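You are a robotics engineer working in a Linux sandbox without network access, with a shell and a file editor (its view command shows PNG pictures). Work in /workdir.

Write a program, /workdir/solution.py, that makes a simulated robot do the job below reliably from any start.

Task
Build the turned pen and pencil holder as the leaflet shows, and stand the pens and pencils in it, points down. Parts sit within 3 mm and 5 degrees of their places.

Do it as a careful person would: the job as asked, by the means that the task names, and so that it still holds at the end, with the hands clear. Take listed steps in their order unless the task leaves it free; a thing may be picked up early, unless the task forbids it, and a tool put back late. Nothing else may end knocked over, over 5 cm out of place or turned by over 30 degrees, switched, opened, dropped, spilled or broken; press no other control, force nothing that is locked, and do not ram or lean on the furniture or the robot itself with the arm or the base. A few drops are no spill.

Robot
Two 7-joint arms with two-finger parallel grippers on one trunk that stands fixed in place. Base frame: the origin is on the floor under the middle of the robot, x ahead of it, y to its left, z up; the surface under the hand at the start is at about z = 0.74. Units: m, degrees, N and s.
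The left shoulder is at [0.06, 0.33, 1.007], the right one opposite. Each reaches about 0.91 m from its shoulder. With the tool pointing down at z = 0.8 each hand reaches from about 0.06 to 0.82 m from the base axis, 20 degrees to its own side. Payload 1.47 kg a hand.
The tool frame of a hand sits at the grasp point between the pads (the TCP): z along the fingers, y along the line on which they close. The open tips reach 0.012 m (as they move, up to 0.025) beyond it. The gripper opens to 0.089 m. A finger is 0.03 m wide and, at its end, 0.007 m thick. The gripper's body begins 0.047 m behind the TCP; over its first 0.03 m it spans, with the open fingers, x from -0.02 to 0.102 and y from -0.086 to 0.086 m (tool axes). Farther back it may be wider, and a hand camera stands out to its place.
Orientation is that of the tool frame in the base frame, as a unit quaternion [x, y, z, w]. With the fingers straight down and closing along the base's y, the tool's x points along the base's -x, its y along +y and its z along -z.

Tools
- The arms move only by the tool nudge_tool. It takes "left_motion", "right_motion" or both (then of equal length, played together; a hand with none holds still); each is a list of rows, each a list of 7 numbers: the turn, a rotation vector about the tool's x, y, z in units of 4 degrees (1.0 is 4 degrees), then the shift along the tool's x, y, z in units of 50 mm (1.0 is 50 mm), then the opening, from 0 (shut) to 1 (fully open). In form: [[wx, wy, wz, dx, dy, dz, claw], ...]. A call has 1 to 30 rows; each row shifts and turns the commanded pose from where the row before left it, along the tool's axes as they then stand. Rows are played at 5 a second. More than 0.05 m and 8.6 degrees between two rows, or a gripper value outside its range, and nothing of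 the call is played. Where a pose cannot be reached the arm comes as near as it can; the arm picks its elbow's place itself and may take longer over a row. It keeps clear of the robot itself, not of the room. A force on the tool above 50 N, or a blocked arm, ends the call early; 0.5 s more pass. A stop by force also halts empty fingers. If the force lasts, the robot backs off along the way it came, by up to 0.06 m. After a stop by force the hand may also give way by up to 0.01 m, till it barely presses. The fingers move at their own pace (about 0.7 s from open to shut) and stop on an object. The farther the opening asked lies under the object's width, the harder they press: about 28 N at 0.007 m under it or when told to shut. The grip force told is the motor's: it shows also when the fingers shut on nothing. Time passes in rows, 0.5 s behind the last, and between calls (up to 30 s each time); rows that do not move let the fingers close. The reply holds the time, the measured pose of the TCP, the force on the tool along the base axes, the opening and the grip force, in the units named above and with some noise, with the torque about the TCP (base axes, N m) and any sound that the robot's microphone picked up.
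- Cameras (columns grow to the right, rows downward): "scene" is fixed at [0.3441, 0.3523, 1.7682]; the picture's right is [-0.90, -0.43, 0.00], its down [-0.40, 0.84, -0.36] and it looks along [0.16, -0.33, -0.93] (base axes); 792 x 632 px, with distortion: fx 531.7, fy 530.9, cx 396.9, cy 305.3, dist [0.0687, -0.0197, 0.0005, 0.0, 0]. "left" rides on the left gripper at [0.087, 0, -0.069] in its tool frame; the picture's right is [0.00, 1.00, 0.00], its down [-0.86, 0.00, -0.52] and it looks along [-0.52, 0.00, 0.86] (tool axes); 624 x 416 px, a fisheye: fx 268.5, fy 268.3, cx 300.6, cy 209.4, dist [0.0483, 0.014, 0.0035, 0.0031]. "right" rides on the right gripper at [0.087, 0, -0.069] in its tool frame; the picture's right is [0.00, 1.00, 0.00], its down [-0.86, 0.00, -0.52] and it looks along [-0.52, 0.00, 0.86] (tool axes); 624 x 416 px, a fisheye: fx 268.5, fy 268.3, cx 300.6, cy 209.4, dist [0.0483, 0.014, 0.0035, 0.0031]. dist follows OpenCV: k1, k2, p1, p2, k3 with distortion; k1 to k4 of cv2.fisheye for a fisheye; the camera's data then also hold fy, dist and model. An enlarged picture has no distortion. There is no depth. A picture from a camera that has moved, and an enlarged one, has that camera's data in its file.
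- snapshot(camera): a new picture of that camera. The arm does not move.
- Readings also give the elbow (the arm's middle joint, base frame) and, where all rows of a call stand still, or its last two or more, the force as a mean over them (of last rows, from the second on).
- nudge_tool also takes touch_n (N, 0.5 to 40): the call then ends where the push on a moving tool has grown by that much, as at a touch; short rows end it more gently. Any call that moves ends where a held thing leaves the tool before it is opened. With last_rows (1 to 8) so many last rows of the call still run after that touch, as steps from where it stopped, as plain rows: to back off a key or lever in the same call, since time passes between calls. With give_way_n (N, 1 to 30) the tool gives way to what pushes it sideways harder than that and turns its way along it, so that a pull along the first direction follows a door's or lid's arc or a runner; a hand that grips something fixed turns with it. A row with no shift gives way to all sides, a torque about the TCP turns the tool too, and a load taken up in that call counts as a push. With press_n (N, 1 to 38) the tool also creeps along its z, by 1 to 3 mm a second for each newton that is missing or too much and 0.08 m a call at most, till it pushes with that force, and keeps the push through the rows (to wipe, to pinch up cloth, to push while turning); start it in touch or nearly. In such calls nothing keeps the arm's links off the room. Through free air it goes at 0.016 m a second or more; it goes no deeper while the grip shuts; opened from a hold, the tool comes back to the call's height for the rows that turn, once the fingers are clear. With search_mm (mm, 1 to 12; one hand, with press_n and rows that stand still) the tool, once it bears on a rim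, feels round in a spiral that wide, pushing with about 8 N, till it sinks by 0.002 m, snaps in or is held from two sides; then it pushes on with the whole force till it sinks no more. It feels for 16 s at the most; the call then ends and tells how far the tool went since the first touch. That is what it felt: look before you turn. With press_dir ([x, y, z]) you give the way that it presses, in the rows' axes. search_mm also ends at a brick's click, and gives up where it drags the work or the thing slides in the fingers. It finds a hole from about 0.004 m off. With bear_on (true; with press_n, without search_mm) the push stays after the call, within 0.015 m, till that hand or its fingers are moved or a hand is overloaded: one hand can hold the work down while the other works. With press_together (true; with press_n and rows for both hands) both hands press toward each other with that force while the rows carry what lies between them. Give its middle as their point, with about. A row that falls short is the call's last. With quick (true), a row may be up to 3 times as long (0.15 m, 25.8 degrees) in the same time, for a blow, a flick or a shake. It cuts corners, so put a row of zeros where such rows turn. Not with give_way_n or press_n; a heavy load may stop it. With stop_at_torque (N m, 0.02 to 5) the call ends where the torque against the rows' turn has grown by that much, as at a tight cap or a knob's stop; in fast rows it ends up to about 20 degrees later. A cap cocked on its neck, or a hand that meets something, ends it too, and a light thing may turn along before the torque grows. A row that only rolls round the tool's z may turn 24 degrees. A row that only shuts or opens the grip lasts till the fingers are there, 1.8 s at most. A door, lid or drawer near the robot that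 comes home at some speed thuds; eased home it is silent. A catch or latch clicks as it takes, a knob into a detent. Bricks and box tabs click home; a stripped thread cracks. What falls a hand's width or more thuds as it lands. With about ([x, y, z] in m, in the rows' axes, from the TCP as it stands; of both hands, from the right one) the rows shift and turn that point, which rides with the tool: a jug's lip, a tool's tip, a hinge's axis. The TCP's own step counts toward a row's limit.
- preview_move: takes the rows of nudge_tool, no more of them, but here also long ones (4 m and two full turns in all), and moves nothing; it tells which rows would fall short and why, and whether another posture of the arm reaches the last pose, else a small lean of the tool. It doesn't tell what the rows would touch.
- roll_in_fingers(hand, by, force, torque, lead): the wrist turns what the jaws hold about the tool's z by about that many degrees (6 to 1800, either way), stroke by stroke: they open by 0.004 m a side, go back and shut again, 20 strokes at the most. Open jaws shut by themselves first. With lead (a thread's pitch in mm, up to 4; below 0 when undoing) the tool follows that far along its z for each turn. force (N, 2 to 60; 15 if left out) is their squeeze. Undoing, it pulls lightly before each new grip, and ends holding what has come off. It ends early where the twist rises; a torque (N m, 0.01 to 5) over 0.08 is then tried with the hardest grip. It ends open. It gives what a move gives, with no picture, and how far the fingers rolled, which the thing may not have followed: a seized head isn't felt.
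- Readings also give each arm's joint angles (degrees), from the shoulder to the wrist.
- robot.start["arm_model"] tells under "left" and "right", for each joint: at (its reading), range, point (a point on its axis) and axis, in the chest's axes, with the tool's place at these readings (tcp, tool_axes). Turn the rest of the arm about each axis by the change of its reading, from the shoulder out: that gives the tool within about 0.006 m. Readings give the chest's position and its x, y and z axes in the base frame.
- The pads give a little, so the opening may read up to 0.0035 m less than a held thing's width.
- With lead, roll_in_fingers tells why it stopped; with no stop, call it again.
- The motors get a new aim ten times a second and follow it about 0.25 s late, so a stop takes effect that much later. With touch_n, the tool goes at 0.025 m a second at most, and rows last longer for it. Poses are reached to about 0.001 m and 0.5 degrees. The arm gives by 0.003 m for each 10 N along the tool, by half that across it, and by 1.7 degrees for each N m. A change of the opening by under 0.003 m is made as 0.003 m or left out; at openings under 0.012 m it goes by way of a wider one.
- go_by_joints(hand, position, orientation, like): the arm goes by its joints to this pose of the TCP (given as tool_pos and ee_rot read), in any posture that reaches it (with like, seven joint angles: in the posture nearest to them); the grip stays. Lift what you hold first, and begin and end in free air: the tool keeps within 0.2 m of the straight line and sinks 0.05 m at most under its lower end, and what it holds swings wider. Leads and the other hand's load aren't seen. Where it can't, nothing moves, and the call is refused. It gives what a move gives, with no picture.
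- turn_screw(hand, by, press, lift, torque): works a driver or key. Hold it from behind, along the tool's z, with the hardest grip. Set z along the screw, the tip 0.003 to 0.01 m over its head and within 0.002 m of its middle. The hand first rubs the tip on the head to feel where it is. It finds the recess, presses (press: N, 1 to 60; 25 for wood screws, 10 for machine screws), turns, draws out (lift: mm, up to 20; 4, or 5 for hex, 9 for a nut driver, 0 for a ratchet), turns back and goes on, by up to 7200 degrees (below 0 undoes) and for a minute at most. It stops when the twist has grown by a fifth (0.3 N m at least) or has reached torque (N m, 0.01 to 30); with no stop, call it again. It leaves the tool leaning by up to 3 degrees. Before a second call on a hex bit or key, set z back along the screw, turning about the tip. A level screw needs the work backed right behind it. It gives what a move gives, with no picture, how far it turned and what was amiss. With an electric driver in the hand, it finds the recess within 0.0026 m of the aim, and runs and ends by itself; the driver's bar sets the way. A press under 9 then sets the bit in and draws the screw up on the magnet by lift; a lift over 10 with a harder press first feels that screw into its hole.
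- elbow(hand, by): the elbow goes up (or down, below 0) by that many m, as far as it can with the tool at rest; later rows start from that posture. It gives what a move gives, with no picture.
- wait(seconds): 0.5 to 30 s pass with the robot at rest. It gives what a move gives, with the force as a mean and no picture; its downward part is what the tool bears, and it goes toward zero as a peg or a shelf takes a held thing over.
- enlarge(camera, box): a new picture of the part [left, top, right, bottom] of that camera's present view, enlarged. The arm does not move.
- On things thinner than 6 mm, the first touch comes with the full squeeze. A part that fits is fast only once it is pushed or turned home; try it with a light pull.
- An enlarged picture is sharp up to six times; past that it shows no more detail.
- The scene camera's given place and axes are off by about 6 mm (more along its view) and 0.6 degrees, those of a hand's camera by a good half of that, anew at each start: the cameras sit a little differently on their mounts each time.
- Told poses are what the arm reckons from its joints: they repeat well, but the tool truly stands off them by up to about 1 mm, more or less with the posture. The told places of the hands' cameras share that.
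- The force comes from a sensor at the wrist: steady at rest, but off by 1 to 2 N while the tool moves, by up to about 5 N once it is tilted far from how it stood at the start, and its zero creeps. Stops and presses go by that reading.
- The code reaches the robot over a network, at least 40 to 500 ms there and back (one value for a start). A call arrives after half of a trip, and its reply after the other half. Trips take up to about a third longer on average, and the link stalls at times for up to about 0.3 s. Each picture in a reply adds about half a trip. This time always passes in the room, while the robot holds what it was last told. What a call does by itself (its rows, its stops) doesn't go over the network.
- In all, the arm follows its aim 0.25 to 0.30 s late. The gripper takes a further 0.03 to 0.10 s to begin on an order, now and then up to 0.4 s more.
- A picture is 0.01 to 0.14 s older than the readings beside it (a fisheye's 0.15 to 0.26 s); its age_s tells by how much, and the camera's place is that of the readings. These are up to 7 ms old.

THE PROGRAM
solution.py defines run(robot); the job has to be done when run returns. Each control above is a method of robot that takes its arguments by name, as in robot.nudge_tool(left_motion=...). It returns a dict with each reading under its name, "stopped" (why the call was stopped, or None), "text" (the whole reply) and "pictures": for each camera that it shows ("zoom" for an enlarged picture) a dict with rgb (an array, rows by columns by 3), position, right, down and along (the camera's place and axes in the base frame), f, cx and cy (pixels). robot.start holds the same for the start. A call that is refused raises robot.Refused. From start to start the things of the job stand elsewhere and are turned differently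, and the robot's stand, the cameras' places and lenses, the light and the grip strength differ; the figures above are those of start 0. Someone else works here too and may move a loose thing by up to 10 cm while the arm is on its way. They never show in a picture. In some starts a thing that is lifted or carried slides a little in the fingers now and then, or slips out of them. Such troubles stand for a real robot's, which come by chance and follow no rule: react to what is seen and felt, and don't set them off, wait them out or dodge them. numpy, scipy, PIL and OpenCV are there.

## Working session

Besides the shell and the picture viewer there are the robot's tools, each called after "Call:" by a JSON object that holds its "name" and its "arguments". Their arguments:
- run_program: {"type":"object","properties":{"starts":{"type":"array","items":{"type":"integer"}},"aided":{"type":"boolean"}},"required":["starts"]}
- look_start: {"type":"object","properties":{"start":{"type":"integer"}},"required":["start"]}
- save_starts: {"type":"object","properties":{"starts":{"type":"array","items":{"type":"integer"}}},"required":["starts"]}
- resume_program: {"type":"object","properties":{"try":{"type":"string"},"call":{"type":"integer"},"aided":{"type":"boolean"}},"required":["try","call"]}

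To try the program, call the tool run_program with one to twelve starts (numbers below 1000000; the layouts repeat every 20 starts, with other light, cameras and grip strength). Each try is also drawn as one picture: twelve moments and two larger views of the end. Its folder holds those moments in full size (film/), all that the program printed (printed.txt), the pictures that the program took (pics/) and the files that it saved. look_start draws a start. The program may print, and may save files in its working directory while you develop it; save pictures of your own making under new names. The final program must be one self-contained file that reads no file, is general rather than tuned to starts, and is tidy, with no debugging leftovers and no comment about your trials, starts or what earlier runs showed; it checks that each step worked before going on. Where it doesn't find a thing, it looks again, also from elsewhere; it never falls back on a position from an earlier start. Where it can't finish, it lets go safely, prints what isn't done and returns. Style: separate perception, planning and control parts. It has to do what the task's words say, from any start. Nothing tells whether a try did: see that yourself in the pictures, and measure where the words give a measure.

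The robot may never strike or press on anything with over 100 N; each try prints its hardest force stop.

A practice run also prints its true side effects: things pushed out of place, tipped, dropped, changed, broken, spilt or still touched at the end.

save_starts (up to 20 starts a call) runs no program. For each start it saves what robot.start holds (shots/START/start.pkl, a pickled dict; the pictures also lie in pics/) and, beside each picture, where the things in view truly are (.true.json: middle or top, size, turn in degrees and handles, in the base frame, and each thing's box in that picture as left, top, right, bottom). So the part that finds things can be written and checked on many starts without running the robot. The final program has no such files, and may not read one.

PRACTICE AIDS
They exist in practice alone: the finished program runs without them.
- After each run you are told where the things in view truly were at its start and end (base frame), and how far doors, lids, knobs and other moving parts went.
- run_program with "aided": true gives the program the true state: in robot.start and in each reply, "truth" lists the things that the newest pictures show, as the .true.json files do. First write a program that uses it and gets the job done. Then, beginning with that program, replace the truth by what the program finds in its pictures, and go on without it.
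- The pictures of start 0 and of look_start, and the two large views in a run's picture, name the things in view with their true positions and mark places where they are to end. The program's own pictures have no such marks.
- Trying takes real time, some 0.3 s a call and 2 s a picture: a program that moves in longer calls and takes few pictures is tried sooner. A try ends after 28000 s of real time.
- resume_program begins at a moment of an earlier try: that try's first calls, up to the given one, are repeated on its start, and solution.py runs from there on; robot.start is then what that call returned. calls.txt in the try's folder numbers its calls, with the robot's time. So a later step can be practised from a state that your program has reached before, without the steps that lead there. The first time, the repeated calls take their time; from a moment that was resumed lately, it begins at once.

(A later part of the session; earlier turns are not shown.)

```bash
cd /workdir && cat src/30_planning.py
```

```text
# ======================================================================================================================
# Planning
# ======================================================================================================================

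HOVER = 0.05   # from this far over a station the hand looks before it goes down
SEAT, MOVE, HAND_OVER = "seat", "move", "hand over"


@dataclass(eq=False)
class Thing:
    kind: Kind
    pose: Pose
    placed: bool = False

    @property
    def middle(self):
        return self.pose(self.kind.shape.middle * MM)

    @property
    def stands(self):
        return self.pose.lean < 40


class World:
    """What is known of the things on the table."""

    def __init__(self):
        self.things = []

    def all(self, kind, placed=None):
        return [t for t in self.things if t.kind is kind and placed in (None, t.placed)]

    def one(self, kind, placed=None):
        return next(iter(self.all(kind, placed)), None)

    @contextmanager
    def supposing(self, things):
        """Lets plans be made as if these things were there."""
        real, self.things = self.things, things
        try:
            yield
        finally:
            self.things = real

    def missing(self):
        return [kind for kind in (BASE, *dict.fromkeys(STEPS)) if len(self.all(kind)) < max(STEPS.count(kind), 1)]

    def undone(self):
        return [kind for step, kind in enumerate(STEPS) if STEPS[:step].count(kind) >= len(self.all(kind, placed=True))]

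    def occupied(self, place):
        return any(level_distance(t.middle, place) < 0.05 for t in self.things if not t.kind.slender)

    def solids(self, *without):
        return [(t.kind.shape, t.pose) for t in self.things if t not in without]

    def spheres(self, *without):
        found = [np.c_[pose(shape.spheres()[:, :3] * MM), shape.spheres()[:, 3] * MM] for shape, pose in self.solids(*without)]
        return np.concatenate([np.zeros((0, 4)), *found])

    def support(self, kind):
        """The thing that a part of this kind is set into, if it is in place."""
        below = TOP if kind.slender else BASE if kind in (FOOT, DISH) else STACK[STACK.index(kind) - 1]
        return self.one(below, placed=True)

    def seats(self, kind):
        """The free places where a part of this kind belongs, by the present pose of its support."""
        support, base = self.support(kind), self.one(BASE)
        if kind.slender:
            mouths = [support.pose(np.array([*centre, TOP.shape.FACE]) * MM) for centre, _ in TOP.shape.holes[kind is PENCIL::2]]
            return [upright(mouth - Z * HOLDER_DEPTH * MM) for mouth in mouths
                    if all(level_distance(mouth, t.middle) > 0.015 for t in self.all(kind, placed=True))]
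        along = {FOOT: BASE.shape.BIG[0], DISH: BASE.shape.SMALL[0]}.get(kind, 0)
        return [upright(support.pose(np.array([along, 0, support.kind.shape.height]) * MM) - Z * kind.shoulder * MM, base.pose.yaw)]

    def nearest_seat(self, kind, pose):
        """The seat next to this pose, turned like it as far as the part's symmetry allows."""
        seat = min(self.seats(kind), key=lambda seat: level_distance(seat.p, pose.p))
        return upright(seat.p, pose.yaw - (wrap(pose.yaw - seat.yaw, kind.period) if kind.period else 0))

    def is_seated(self, thing):
        kind, pose = thing.kind, thing.pose
        if self.support(kind) is None or not self.seats(kind):
            return False
        seat = self.nearest_seat(kind, pose)
        if kind.slender:
            at_mouth = pose(Z * HOLDER_DEPTH * MM)
            return level_distance(at_mouth, seat.p) < 5 * MM and abs(pose.p[2] - seat.p[2]) < 6 * MM and pose.lean < 8
        return np.linalg.norm(pose.p - seat.p) < 2.5 * MM and pose.angle_to(seat) < (3.5 if kind.period else 2.5)

    def move_assembly(self, member, pose):
        """Takes a new pose for one member of the holder; the others go along."""
        swing = wrap(pose.yaw - member.pose.yaw) if member.kind is BASE else 0
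        change = upright(pose.p, swing) @ Pose(-member.pose.p)
        for thing in self.things:
            if thing.placed:
                thing.pose = change @ thing.pose
        member.pose = pose

    def free_spots(self, thing):
        """Places on the table with room for the thing and the hand, the handiest first."""
        spots = np.pad(lattice((0.40, -0.20), (0.66, 0.36), 0.025), ((0, 0), (0, 1)), constant_values=TABLE)
        room = np.linalg.norm(spots[:, None, :2] - self.spheres(thing)[:, :2], axis=2).min(1) - thing.kind.shape.extent * MM
        order = np.argsort(np.linalg.norm(spots[:, :2] - (0.5, 0), axis=1) - 4 * np.minimum(room, 0.08))
        chosen = []
        for spot in spots[order][room[order] > 0.015]:
            if all(level_distance(spot, other) > 0.09 for other in chosen):
                chosen.append(spot)
        return chosen[:4]


class Arm:
    """An arm's kinematics, for many poses at once. Joint angles are in radians."""
    EASY_POSTURE = np.radians((0, 0, 0, 120, 0, 40, 0))
    LINK_RADIUS = 0.045

    def __init__(self, start, hand):
        model, chest = start["arm_model"][hand], Pose(start["chest position"], np.array(start["chest axes"]).T)
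        self.zero, self.limits = np.radians(model["at"]), np.radians(model["range"])
        self.points, self.axes = chest(model["point"]), unit(np.array(model["axis"]) @ chest.R.T)
        self.tool = chest @ Pose(model["tcp"], Rotation.from_matrix(np.array(model["tool_axes"]).T).as_matrix())
        self.shoulder = self.points[1]

    def forward(self, angles):
        """The tools' places and orientations, and the joints' places and axes."""
        rotation, shift, points, axes = np.tile(np.eye(3), (len(angles), 1, 1)), np.zeros((len(angles), 3)), [], []
        for point, axis, angle in zip(self.points, self.axes, (angles - self.zero).T):
            points.append(rotation @ point + shift)
            axes.append(rotation @ axis)
            rotation = rotation @ Rotation.from_rotvec(angle[:, None] * axis).as_matrix()
            shift = points[-1] - rotation @ point
        return rotation @ self.tool.p + shift, rotation @ self.tool.R, np.stack(points, 1), np.stack(axes, 1)

    def tools(self, angles):
        return [Pose(place, rotation) for place, rotation in zip(*self.forward(angles)[:2])]

    def links(self, angles):
        """Points along the wrist and the forearm, which bends out to one side of the wrist."""
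        place, rotation, joints, axes = self.forward(angles)
        wrist, aside = joints[:, 4], 0.075 * axes[:, 5]
        back = axes[:, 4] * np.sign(((joints[:, 3] - wrist) * axes[:, 4]).sum(1, keepdims=True))
        corners = [place - 0.25 * rotation[:, :, 2], wrist, wrist + aside, wrist + aside + 0.05 * back, wrist + 0.17 * back,
                   wrist + 0.33 * back]
        return np.concatenate([np.linspace(a, b, 4, endpoint=False, axis=1) for a, b in zip(corners, corners[1:])], 1)

    def easy_postures(self, places, turns):
        """Postures that face these places, with the last joint rolled to suit the orientations."""
        angles = np.tile(self.EASY_POSTURE, (len(places), 1))
        angles[:, 0] = np.arctan2(*(places - self.shoulder).T[1::-1])
        _, rotation, _, axes = self.forward(angles)
        rest = rotation.transpose(0, 2, 1) @ turns
        roll = np.arctan2(rest[:, 1, 0] - rest[:, 0, 1], rest[:, 0, 0] + rest[:, 1, 1])
        angles[:, 6] = roll * np.sign((axes[:, 6] * rotation[:, :, 2]).sum(1))
        return angles

    def solve(self, tools, near=None):
        """Joint angles for these tool poses near the given or the easy postures, and whether each pose is met."""
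        places, turns = np.array([t.p for t in tools]), np.array([t.R for t in tools])
        angles = near = self.easy_postures(places, turns) if near is None else near
        for step in range(40):
            place, rotation, points, axes = self.forward(angles)
            error = np.hstack([places - place, 0.25 * Rotation.from_matrix(turns @ rotation.transpose(0, 2, 1)).as_rotvec()])
            rates = np.concatenate([np.cross(axes, place[:, None] - points), 0.25 * axes], 2)
            inverse = rates @ np.linalg.inv(rates.transpose(0, 2, 1) @ rates + 2e-4 * np.eye(6))
            relax = (near - angles) * [0, 0, 0.3, 0, 0.1, 0, 0] * (step < 28)
            change = relax + np.einsum("nij,nj->ni", inverse, error - np.einsum("nij,ni->nj", rates, relax))
            angles = np.clip(angles + change / np.maximum(1, np.abs(change).max(1, keepdims=True) / 0.3), *self.limits.T)
        return angles, np.linalg.norm(error, axis=1) < MM

    def strain(self, tools):
        """For each tool pose a cost that grows toward the arm's limits and singular postures, and the links' points."""
        angles, met = self.solve(tools)
        margin = np.degrees(np.minimum(angles - self.limits[:, 0], self.limits[:, 1] - angles).min(1))
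        elbow, wrist = np.degrees(angles[:, 3]), np.degrees(np.abs(angles[:, 5]))
        cost = (np.maximum(0, 25 - margin) / 10) ** 2 + (np.maximum(0, np.abs(elbow - 88) - 47) / 12) ** 2 + np.maximum(0, 15 - wrist) / 5
        return np.where(met & (margin > 4), cost, np.inf), self.links(angles)


# ---- Grips -----------------------------------------------------------------------------------------------------------

@dataclass
class Grip:
    """A way to hold a part: its pose in the tool frame, its width between the pads (mm) and how awkward that is."""
    pose: Pose
    width: float
    cost: float = 0.0

    @property
    def opening(self):
        """Of the fingers on their way down to the part."""
        return min(self.width + (12 if self.width < 12 else 18), Gripper.FULL_OPENING)

    @property
    def release(self):
        """The opening at which the fingers let go of it."""
        return min(self.width + (6 if self.width < 12 else 10), Gripper.FULL_OPENING)


def leaning_tool(azimuth, tilt):
    """The orientation of a tool that points down and leans its tip toward the azimuth, its camera on that side."""
    return turn(Z, azimuth) @ turn(Y, -tilt) @ np.diag([1.0, -1.0, -1.0])


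def pinch(part, width, height, tilt, cost):
    """The grip on a part at this pose in which the tilted pads pinch the z axis from this height (mm) up."""
    orientation, side, slope = leaning_tool(0, tilt), np.copysign(1, tilt), np.radians(abs(tilt))
    short_of_axis = min(Gripper.HALF_PAD * np.cos(slope), 3 / max(np.tan(slope), 0.01))
    corner = orientation @ [-side * Gripper.HALF_PAD, 0, Gripper.tip_at(width)]
    tool = Pose((np.array([-side * short_of_axis, 0, height]) - corner) * MM, orientation)
    return Grip(tool.inverse() @ part, width, cost)


def standing_grips(kind):
    tilts = range(10, 36, 5) if kind.slender else range(-20 if kind is DISH else 5, 60, 5)
    yaws = np.arange(0, kind.period, 12) if kind.period else (0,)
    return [pinch(upright((0, 0, 0), yaw), kind.width, kind.grip_height, tilt, ((tilt - 20) / 15) ** 2) for tilt in tilts for yaw in yaws]


def lying_grips(kind, places, tilts):
    """Grips on a lying pen at these distances (mm) from its point, the camera toward either end."""
    return [pinch(upright((0, 0, 0), yaw) @ Pose(np.array([place, 0, kind.shape.radius]) * MM, turn(Y, -90)), kind.width, 2, tilt,
                  (tilt / 20) ** 2 + ((place - places[0]) / 25) ** 2) for place in places for tilt in tilts for yaw in (0, 180)]


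def moving_grips(thing):
    """Grips with which a thing can be brought to one of its resting poses."""
    kind, shape = thing.kind, thing.kind.shape
    if kind.slender:
        return lying_grips(kind, (kind.girth,), (35, 45, 55)) if thing.stands else lying_grips(kind, (75, 25, 50, 105, 130), (-20, 0, 20, 40))
    if thing.stands:
        return standing_grips(kind)
    if thing.pose.lean < 130:
        part, height = Pose(X * kind.girth * MM, turn(Y, -90)), -7
    else:
        part, height = Pose(Z * shape.height * MM, turn(Y, 180)), max(shape.height - kind.girth - 9, 2)
    return [pinch(part, 2 * shape.radius, height, tilt, 0) for tilt in range(30, 61, 5)]


def attitudes(kind, pose):
    """The poses in which a part looks as it does at this one."""
    return [pose @ upright((0, 0, 0), yaw) for yaw in np.arange(0, 360, kind.period or 10)]


def resting_poses(thing, spot):
    """Poses at this spot from which the thing is easier to take. One that is upside down is left to fall upright."""
    shape, lean = thing.kind.shape, thing.pose.lean
    lean = 90 if thing.kind.slender else 0 if lean < 130 else 75
    azimuths = range(-30, 31, 10) if thing.kind.slender else range(0, 360, 10)
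    poses = [tipped(shape, spot, azimuth, lean) for azimuth in azimuths]
    return [pose.shifted(Z * (TABLE + shape.depth(pose) - pose.p[2])) for pose in poses]


# ---- Stations and routes ---------------------------------------------------------------------------------------------

def clearance(tool, gripper, spheres, load=None):
    """The gap (mm) between the hand, with its load given as (shape, pose in the tool frame), and the obstacles."""
    near = spheres[np.linalg.norm(spheres[:, :3] - tool(-0.06 * Z), axis=1) < 0.27]
    points, radii = tool.inverse()(near[:, :3]) / MM, near[:, 3] / MM
    gaps = gripper.distance(points)
    if load is not None:
        shape, grip = load
        local = grip.inverse()(points * MM) / MM - shape.height / 2 * Z
        outside = np.stack([np.hypot(local[:, 0], local[:, 1]) - shape.radius, np.abs(local[:, 2]) - shape.height / 2], 1)
        gaps = np.minimum(gaps, np.linalg.norm(np.maximum(outside, 0), axis=1) + np.minimum(outside.max(1), 0))
    heights = (tool(gripper.corners * MM)[..., 2].min(1) - TABLE) / MM
    return min((gaps - radii).min(initial=np.inf), heights[2:].min(), np.inf if heights[:2].min() > 0 else 0)


def link_clearance(links, spheres):
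    """The gap (mm) between the arm's links and the obstacles, or whatever else may lie on the table."""
    tall = spheres[spheres[:, 2] > links[:, 2].min() - 0.09]
    gaps = np.linalg.norm(links[:, None] - tall[:, :3], axis=2) - tall[:, 3]
    return (gaps.min(initial=links[:, 2].min() - TABLE - 0.045) - Arm.LINK_RADIUS) / MM


@dataclass
class Station:
    """A tool pose at which a part is taken or set down, reached from above."""
    tool: Pose
    cost: float


@dataclass
class Plan:
    cost: float
    thing: Thing
    hand: str
    grip: Grip
    station: Station
    targets: list
    purpose: str   # SEAT, MOVE or HAND_OVER


class Planner:
    CARRY_GAP = 15.0
    LOWEST_CARRY = 0.055   # clears any loose part on the table, also one that has been moved meanwhile
    HAND_OVER_HEIGHT = 0.15
    DETOUR_COST = 7.0

    def __init__(self, start, world):
        self.arms, self.world = {hand: Arm(start, hand) for hand in HANDS}, world

    def stations(self, hand, thing, grips, poses, rise, opening, beside=()):
        """For each grip, the best station with the thing at one of these poses; None if there is none.

        The arm must also reach the pose rise higher. Contact with the things listed in beside is expected."""
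        arm, options, best = self.arms[hand], [], [None] * len(grips)
        lowest = min(pose.p[2] for pose in poses)
        for (index, grip), pose in itertools.product(enumerate(grips), poses):
            tool = pose @ grip.pose.inverse()
            swing = np.radians(heading(np.cross(Z, tool.R[:, 1])) - heading(pose.p - arm.shoulder))
            if tool.lean > 80 and abs(tool.R[2, 1]) < 0.5:
                options.append((index, tool, 3.5 * (1 - np.cos(swing)) + (tool.R[2, 1] / 0.15) ** 2 + (pose.p[2] - lowest) / 0.008))
        if not options:
            return best
        low, links = arm.strain([tool for _, tool, _ in options])
        high, _ = arm.strain([tool.shifted(Z * rise) for _, tool, _ in options])
        spheres, gripper = self.world.spheres(thing, *beside), Gripper(opening)
        for k in np.argsort(np.maximum(low, high) + [option[2] for option in options]):
            index, tool, cost = options[k]
            cost += max(low[k], high[k])
            if not np.isfinite(cost) or (best[index] and best[index].cost <= cost):
                continue
            gap = min(clearance(tool.shifted(Z * up), gripper, spheres) for up in (0, 0.02, 0.05))
            link_gap = link_clearance(links[k], spheres)
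            cost += (max(0, 9 - gap) / 3.5) ** 2 + (max(0, 30 - link_gap) / 12) ** 2
            if gap > 1.5 and link_gap > 10 and (best[index] is None or cost < best[index].cost):
                best[index] = Station(tool, cost)
        return best

    def rise(self, thing, pose):
        """How far a thing at this pose must be lifted to be clear of all that stands round it."""
        shape, spheres = thing.kind.shape, self.world.spheres(thing)
        reach = shape.radius if pose.lean < 40 else shape.extent
        close = np.linalg.norm(spheres[:, :2] - pose(shape.middle * MM)[:2], axis=1) < (reach + 25) * MM
        return (spheres[close, 2] + spheres[close, 3]).max(initial=TABLE) + self.CARRY_GAP * MM - pose.p[2] + shape.depth(pose)

    def settings(self, hand, thing, grips, targets):
        """For each grip, the best station for setting the thing down at one of the targets."""
        beside = [self.world.support(thing.kind)] if thing.kind in STACK[1:] else []
        rise = max(self.rise(thing, targets[0]) + 0.01, HOVER)
        return self.stations(hand, thing, grips, targets, rise, grips[0].release, beside)

    def seat_targets(self, kind):
        """The poses at which a part may be let go on its seat. Pens may be left to slide the last bit."""
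        lifts = (2, 11, 20, 29) if kind.slender else (0,)
        return [pose.shifted(Z * lift * MM) for lift in lifts for seat in self.world.seats(kind) for pose in attitudes(kind, seat)]

    def transfer(self, thing, grips, targets, purpose, hands=HANDS):
        """The best plan for taking the thing to one of the targets, or None."""
        kind, plans = thing.kind, []
        beside = [self.world.support(kind)] if kind in STACK[1:] and thing.pose.p[2] > TABLE + 0.03 else []
        for hand in hands:
            shoulder = self.arms[hand].shoulder
            if max(level_distance(p, shoulder) for p in (thing.middle, targets[0].p)) > 0.97:
                continue
            across = max(0, -np.sign(shoulder[1]) * thing.middle[1] - 0.1) / 0.1
            rise = max(self.rise(thing, thing.pose), self.LOWEST_CARRY + 0.015)
            takes = self.stations(hand, thing, grips, attitudes(kind, thing.pose), rise, grips[0].opening, beside)
            usable = [(grip, take) for grip, take in zip(grips, takes) if take]
            sets = self.settings(hand, thing, [grip for grip, _ in usable], targets) if usable else []
            plans += [Plan(grip.cost + take.cost + put.cost + across ** 2, thing, hand, grip, take, targets, purpose)
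                      for (grip, take), put in zip(usable, sets) if put]
        return min(plans, key=lambda plan: plan.cost, default=None)

    def direct(self, thing, hands=HANDS):
        """A plan for taking a standing thing to its seat, or None."""
        return self.transfer(thing, standing_grips(thing.kind), self.seat_targets(thing.kind), SEAT, hands) if thing.stands else None

    def detour(self, thing):
        """A plan for moving the thing to a handy place on the table, or None."""
        plans = (self.transfer(thing, moving_grips(thing), resting_poses(thing, spot), MOVE) for spot in self.world.free_spots(thing))
        return next(filter(None, plans), None)

    def take_over(self, thing, giver, tool):
        """A plan for the other hand to take a pen from the giver's, which is at this pose, to its seat; or None."""
        with self.world.supposing(self.world.things + [Thing(HAND, tool)]):
            return self.direct(thing, [other_hand(giver)])

    def hand_over(self, thing):
        """A plan for picking up a fallen pen and holding it upright for the other hand, or None."""
        kind, grips = thing.kind, lying_grips(thing.kind, (50, 30, 75), (-20, 0, 20, 40))
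        for spot in self.world.free_spots(thing):
            targets, chains = attitudes(kind, upright(spot + Z * self.HAND_OVER_HEIGHT)), []
            for plan in filter(None, (self.transfer(thing, grips, targets, HAND_OVER, [hand]) for hand in HANDS)):
                held, tool = Thing(kind, targets[0]), self.settings(plan.hand, thing, [plan.grip], targets)[0].tool
                with self.world.supposing([held if t is thing else t for t in self.world.things]):
                    onward = self.take_over(held, plan.hand, tool)
                chains += [(plan.cost + onward.cost, plan)] if onward else []
            if chains:
                return min(chains, key=lambda chain: chain[0])[1]
        return None

    def plan(self, thing):
        """The next move that brings the thing toward its seat, or None."""
        if thing.kind.slender and not thing.stands:
            return self.hand_over(thing) or self.detour(thing)
        direct = self.direct(thing)
        if direct and (direct.cost < self.DETOUR_COST or thing.kind.slender):
            return direct
        detour = self.detour(thing)
        if not (direct and detour):
            return direct or detour
        moved = Thing(thing.kind, detour.targets[0])
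        with self.world.supposing([moved if t is thing else t for t in self.world.things]):
            onward = self.direct(moved)
        return detour if onward and detour.cost + onward.cost + 3 < direct.cost else direct

    def make_way(self, thing):
        """A plan for laying aside one of the standing pens that keep the arm from the thing; None if that doesn't help."""
        pens = [t for t in self.world.things if t.kind.slender and t.stands and not t.placed and t is not thing]
        pens.sort(key=lambda pen: level_distance(pen.middle, thing.middle))
        for count in range(1, len(pens) + 1):
            with self.world.supposing([t for t in self.world.things if t not in pens[:count]]):
                helps = self.plan(thing)
            if helps:
                return next(filter(None, map(self.detour, pens[:count])), None)
        return None

    def clear_heights(self, poses, links, opening, thing, grip):
        """Heights for the tool along these poses that rise only once, and only as far as the things on the way demand."""
        spheres, gripper = self.world.spheres(thing), Gripper(opening)
        load, gap = ((thing.kind.shape, grip.pose), self.CARRY_GAP) if thing else (None, 2 * self.CARRY_GAP)
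        heights = []
        for pose, points, z in zip(poses, links, np.linspace(poses[0].p[2], poses[-1].p[2], len(poses))):
            points, pose = points - pose.p, Pose([*pose.p[:2], z], pose.R)
            lowest = pose(gripper.corners * MM)[..., 2].min()
            if thing:
                lowest = min(lowest, (pose @ grip.pose).p[2] - thing.kind.shape.depth(pose @ grip.pose))
            pose = pose.shifted(Z * max(TABLE + self.LOWEST_CARRY - lowest, 0))
            while (clearance(pose, gripper, spheres, load) < gap or link_clearance(points + pose.p, spheres) < 25) and pose.p[2] < 1.3:
                pose = pose.shifted(Z * 0.006)
            heights.append(pose.p[2])
        heights = np.minimum(np.maximum.accumulate(heights), np.maximum.accumulate(heights[::-1])[::-1])
        return [heights[max(k - 1, 0):k + 2].max() for k in range(len(poses))]

    def route(self, hand, posture, goal, opening, thing=None, grip=None):
        """Legs, as (tool pose, posture), that lead from the present posture to the goal over the things on the way."""
        arm = self.arms[hand]
        final = arm.solve([goal])[0][0]
        sweep = np.linspace(posture, final, int(np.abs(final - posture).max() / np.radians(2)) + 2)
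        poses = arm.tools(sweep)
        heights = self.clear_heights(poses, arm.links(sweep), opening, thing, grip)
        raised = [Pose([*pose.p[:2], z], pose.R) for pose, z in zip(poses, heights)]
        up, down = ([a.toward(b, share) for share in np.linspace(0, 1, 8)] for a, b in [(poses[0], raised[0]), (raised[-1], goal)])
        postures = arm.solve(up + raised + down, np.concatenate([[posture] * 8, sweep, [final] * 8]))[0]
        ends, longest = [0], np.radians(12 if thing else 25)
        for k in range(2, len(postures)):
            between, chord = postures[ends[-1]:k] - postures[ends[-1]], postures[k] - postures[ends[-1]]
            bend = np.linalg.norm(between - np.outer(between @ unit(chord), unit(chord)), axis=1).max()
            if bend > np.radians(0.6 if thing else 1.5) or np.abs(chord).max() > longest:
                ends.append(k - 1)
        tools = arm.tools(postures)
        return [(tools[k], postures[k]) for k in ends[1:]] + [(goal, postures[-1])]
```

```bash
cd /workdir && sed -n 1,260p src/40_control.py
```

```text
# ======================================================================================================================
# Control
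# ======================================================================================================================

class Setback(Exception):
    """A step went otherwise than planned; it can be begun anew after a fresh look."""


class Rig:
    """The robot's arms and hand cameras."""

    def __init__(self, robot):
        self.robot, self.state = robot, robot.start
        pictures = robot.start["pictures"]
        self.mounts = {hand: self.tool(hand).inverse() @ camera_pose(pictures[hand]) for hand in HANDS}
        self.lenses = {hand: Lens(pictures[hand]) for hand in HANDS}
        self.aims = {hand: self.tool(hand) for hand in HANDS}
        self.asked_opening = {hand: self.opening(hand) for hand in HANDS}

    def call(self, control, **arguments):
        try:
            reply = getattr(self.robot, control)(**arguments)
        except self.robot.Refused as refusal:
            raise Setback(f"{control} was refused: {refusal}") from None
        self.state = {**self.state, **reply}
        return reply

    def tool(self, hand):
        return Pose(self.state[f"{hand}_tool_pos"], Rotation.from_quat(self.state[f"{hand}_ee_rot"]).as_matrix())

    def eye(self, hand):
        return self.tool(hand) @ self.mounts[hand]

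    def posture(self, hand):
        return np.radians(self.state[f"{hand}_joint angles"])

    def opening(self, hand):
        return self.state[f"{hand}_grip_width"] / MM

    def holds(self, hand):
        return self.opening(hand) > self.asked_opening[hand] + 2.5

    def force(self, hand):
        return np.array(self.state[f"{hand}_contact_force"], float)

    def row(self, hand, start=None, end=None):
        step = Pose() if start is None else start.inverse() @ end
        twist = Rotation.from_matrix(step.R).as_rotvec(degrees=True)
        claw = np.clip(self.asked_opening[hand] / Gripper.FULL_OPENING, 0, 1)
        return [float(value) for value in (*twist / 4, *step.p / 0.05, claw)]

    def arrived(self, hand, goal, reply):
        tool = self.tool(hand)
        there = not reply["stopped"] and np.linalg.norm(tool.p - goal.p) < 10 * MM and tool.angle_to(goal) < 3
        self.aims[hand] = goal if there else tool
        return there

    def follow(self, hand, poses, stride=10.0, in_touch=False, **options):
        """Leads the tool straight through the poses, at most stride mm in a row. False if it was stopped or fell short."""
        path = [self.aims[hand]]
        for pose in poses:
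            last = path[-1]
            count = int(np.ceil(max(np.linalg.norm(pose.p - last.p) / (stride * MM), last.angle_to(pose) / 4) - 0.01))
            path += [last.toward(pose, share) for share in np.linspace(0, 1, count + 1)[1:]]
        for first in range(0, len(path) - 1, 28):
            part = path[first:first + 29]
            rows = [self.row(hand, a, b) for a, b in zip(part, part[1:])] + [self.row(hand)] * 2
            if not self.arrived(hand, part[-1], self.call("nudge_tool", **{f"{hand}_motion": rows}, **options)):
                return False
        if not (in_touch or options):
            self.aims[hand] = self.aims[hand].toward(self.tool(hand), 0.4)
        return True

    def shift(self, hand, way, stride=10.0, **options):
        return self.follow(hand, [self.aims[hand].shifted(way)], stride, **options)

    def swing(self, hand, legs):
        """Goes by the joints through these (tool pose, posture) pairs. False if it was stopped."""
        for goal, posture in legs:
            reply = self.call("go_by_joints", hand=hand, position=goal.p.tolist(), like=np.degrees(posture).tolist(),
                              orientation=Rotation.from_matrix(goal.R).as_quat().tolist())
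            if not self.arrived(hand, goal, reply):
                return False
        self.call("wait", seconds=0.5)
        return True

    def set_opening(self, hand, opening):
        self.asked_opening[hand] = opening
        self.call("nudge_tool", **{f"{hand}_motion": [self.row(hand)] * 3})

    def view(self, hand, picture, blockers):
        return View(picture, self.eye(hand), [(Gripper(self.opening(hand)), self.tool(hand)), *blockers])

    def wide_view(self, hand):
        return self.view(hand, self.call("snapshot", camera=hand)["pictures"][hand], ())

    def close_picture(self, hand, points):
        """An enlarged picture that holds these points, as far as the camera sees them."""
        lens = self.lenses[hand]
        pixels = np.clip(lens.project(self.eye(hand).inverse()(points)), 0, lens.size)
        middle, half = (pixels.min(0) + pixels.max(0)) / 2, max(np.ptp(pixels, axis=0).max() / 2, 45)
        middle = np.clip(middle, 20, lens.size - 20)
        box = np.r_[np.maximum(middle - half, 0), np.minimum(middle + half, lens.size)]
        return self.call("enlarge", camera=hand, box=[int(v) for v in box])["pictures"]["zoom"]

    def close_view(self, hand, shape, pose, margin, blockers=()):
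        """An enlarged view of a solid with a margin (mm) round it."""
        points = [pose(circle(shape.radius + margin, z, count=12)[0] * MM) for z in (-margin / 2, shape.height + margin / 2)]
        return self.view(hand, self.close_picture(hand, np.concatenate(points)), blockers)


class Scout:
    """Finds the things with the hand cameras, from wherever the hands are, and keeps the world up to date."""
    SEEN = 0.35

    def __init__(self, rig, world):
        self.rig, self.world = rig, world

    def calibrate(self, hand):
        """Finds out from its own fingers how the camera sits on the hand."""
        rig, shots = self.rig, []
        for opening in (22, 54, Gripper.FULL_OPENING):
            rig.set_opening(hand, opening)
            outline = Gripper(opening).silhouette()[0]
            around = rig.tool(hand)(np.concatenate([outline + 0.01 * side * axis for axis in (X, Y) for side in (1, -1)]))
            shots.append((rig.close_picture(hand, around), rig.opening(hand)))
        fit = calibrate_mount(rig.mounts[hand], shots)
        if fit.quality > 0.2:
            rig.mounts[hand] = fit.pose

    def best_camera(self, shape, pose):
        """The hand whose camera has the best sight of a solid."""
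        points = pose(np.concatenate([circle(shape.radius, z, count=12)[0] for z in (shape.height / 2, shape.height)]) * MM)

        def merit(hand):
            eye, lens = self.rig.eye(hand), self.rig.lenses[hand]
            pixels = lens.project(eye.inverse()(points))
            seen = ((pixels > 0) & (pixels < lens.size * [1, 0.88])).all(1)
            for solid, place in [(Gripper(self.rig.opening(hand)), self.rig.tool(hand)), *self.world.solids()]:
                seen &= ~solid.hides(place, points, eye.p) | (level_distance(place.p, pose.p) < 0.02)
            return seen.mean() * unit(eye.p - pose.p)[2]

        return max(HANDS, key=merit)

    def close_view(self, shape, pose):
        return self.rig.close_view(self.best_camera(shape, pose), shape, pose, 20, self.world.solids())

    def find_leaflet(self, table):
        pose = table.search(standing_pattern(LEAFLET), range(-30, 31, 3), near=((0.9, 0), 400))[0][1]
        self.world.things.append(Thing(LEAFLET, locate(table.views, LEAFLET.shape, pose, (8, 15, 0), (0, 0, 2)).pose))

    def find_holder(self, table):
        """Finds the base again, with all that has been built on it."""
        base = self.world.one(BASE)
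        for _, pose in table.search(standing_pattern(BASE), range(0, 180, 10), count=3, near=(base.pose.p, 150)):
            pose = upright(pose.p, base.pose.yaw + wrap(pose.yaw - base.pose.yaw, 180))
            view = self.rig.close_view(self.best_camera(BASE.shape, pose), BASE.shape, pose, 20)
            view.blockers += [(t.kind.shape, pose @ base.pose.inverse() @ t.pose) for t in self.world.things if t.placed and t is not base]
            fit = locate([view], BASE.shape, pose, (10, 10, 1.5), (0, 0, 9))
            if fit.quality > self.SEEN:
                return self.world.move_assembly(base, fit.pose)

    def find_racked(self, table):
        """Finds the pens that stand in the rack, and the rack under them."""
        world, rack = self.world, self.world.one(RACK)
        for kind in (PEN, PENCIL):
            for score, pose in table.search(standing_pattern(kind), count=STEPS.count(kind), apart=25):
                if score > 0.4 and kind in world.missing() and all(level_distance(pose.p, t.middle) > 0.025 for t in world.things if t is not rack):
                    world.things.append(Thing(kind, pose.shifted(Z * RACK.shape.FLOOR * MM)))
        row = [t.pose.p for t in world.things if t.kind.slender and t.stands and not t.placed]
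        if rack or row:
            near = (rack.pose.p, 150) if rack else (np.mean(row, 0), 120)
            pose = table.search(standing_pattern(RACK), range(0, 180, 4), near=near)[0][1]
            world.things = [t for t in world.things if t is not rack]
            world.things.append(Thing(RACK, locate(table.views, RACK.shape, pose, (8, 8, 0), (0, 0, 3)).pose))

    def find_standing(self, table):
        """Finds the missing parts that stand upright on the table."""
        world, close_views, found = self.world, [], []
        for kind in (kind for kind in world.missing() if not kind.slender):
            places = table.search(standing_pattern(kind), range(0, 180, 10) if kind is BASE else (0,), count=5, apart=50)
            places = [(score, pose) for score, pose in places if not world.occupied(pose.p)]
            for score, pose in places:
                if score < max(0.3, 0.7 * places[0][0]):
                    break
                view = next((v for p, r, v in close_views if level_distance(p, pose.p) < 0.015 and r >= kind.shape.radius), None)
                if view is None:
                    view = self.close_view(kind.shape, pose)
                    close_views.append((pose.p, kind.shape.radius, view))
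                fit = recognise([view], kind, pose)
                found.append((fit.quality + 0.3 * score, kind, fit))
        for _, kind, fit in sorted(found, key=lambda entry: -entry[0]):
            if fit.quality > self.SEEN and not world.one(kind) and not world.occupied(fit.pose.p):
                world.things.append(Thing(kind, fit.pose, placed=kind is BASE))

    def find_fallen_pens(self, table):
        world = self.world
        for kind in (PEN, PENCIL):
            rejected = []
            while kind in world.missing() and len(rejected) < 2:
                score, pose = table.search_rod(kind, [t.pose for t in world.all(kind)] + rejected)
                if score < 0.25:
                    break
                fit = recognise_rod([self.close_view(kind.shape, pose)], kind, pose)
                if fit.quality > self.SEEN:
                    world.things.append(Thing(kind, fit.pose))
                else:
                    rejected.append(pose)

    def take_stock(self, views):
        """Looks for all that is missing from the world."""
        table, world = TableMap(views), self.world
        if not world.one(LEAFLET):
            self.find_leaflet(table)
        if world.one(BASE):
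            self.find_holder(table)
        self.find_racked(table)
        self.find_standing(table)
        self.find_fallen_pens(table)

    def look_at(self, hand, thing, shift):
        """The thing's pose in a new enlarged picture, where it is within shift mm of its known one."""
        view = self.rig.close_view(hand, thing.kind.shape, thing.pose, shift + 4, self.world.solids(thing))
        fit = refine([view], thing.kind, thing.pose, shift)
        if fit.quality < self.SEEN:
            raise Setback(f"the {thing.kind.name} isn't where it was expected")
        return fit.pose

    def look_at_load(self, hand, thing, grip):
        """Corrects the grip by what the camera shows between the fingers."""
        kind, tool = thing.kind, self.rig.tool(hand)
        view = self.rig.close_view(hand, kind.shape, tool @ grip.pose, 12)
        view.change_frame(tool)
        pivot, fit = grip.pose.inverse()(Z * 0.01), Fit(grip.pose, 0.0, 0)
        for wider in (1, 3):
            twist = (3, 4 * wider, 4) if kind.period else (0.4, 4 * wider, 0.4)
            again = locate([view], kind.shape, grip.pose, (4 * wider, 1, 4 * wider), twist, pivot)
            fit = again if again.quality > fit.quality + 0.03 else fit
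            if fit.quality > 0.55:
                break
        if fit.quality < self.SEEN:
            raise Setback(f"the {kind.name} doesn't sit well in the fingers")
        grip.pose, thing.pose = fit.pose, tool @ fit.pose


@dataclass
class Load:
    """What a hand holds, how, and where it was taken from."""
    thing: Thing
    grip: Grip
    origin: Pose


class Job:
    LOOKOUTS = [((0.42, 0.47, 0), (0.50, 0.20, -10)), ((0.36, 0.25, -20), (0.60, 0.32, 10))]   # x, y and azimuth
    LOOKOUT_HEIGHT, LOOKOUT_TILT = 1.10, 30
    MOST_SETBACKS = 6
```

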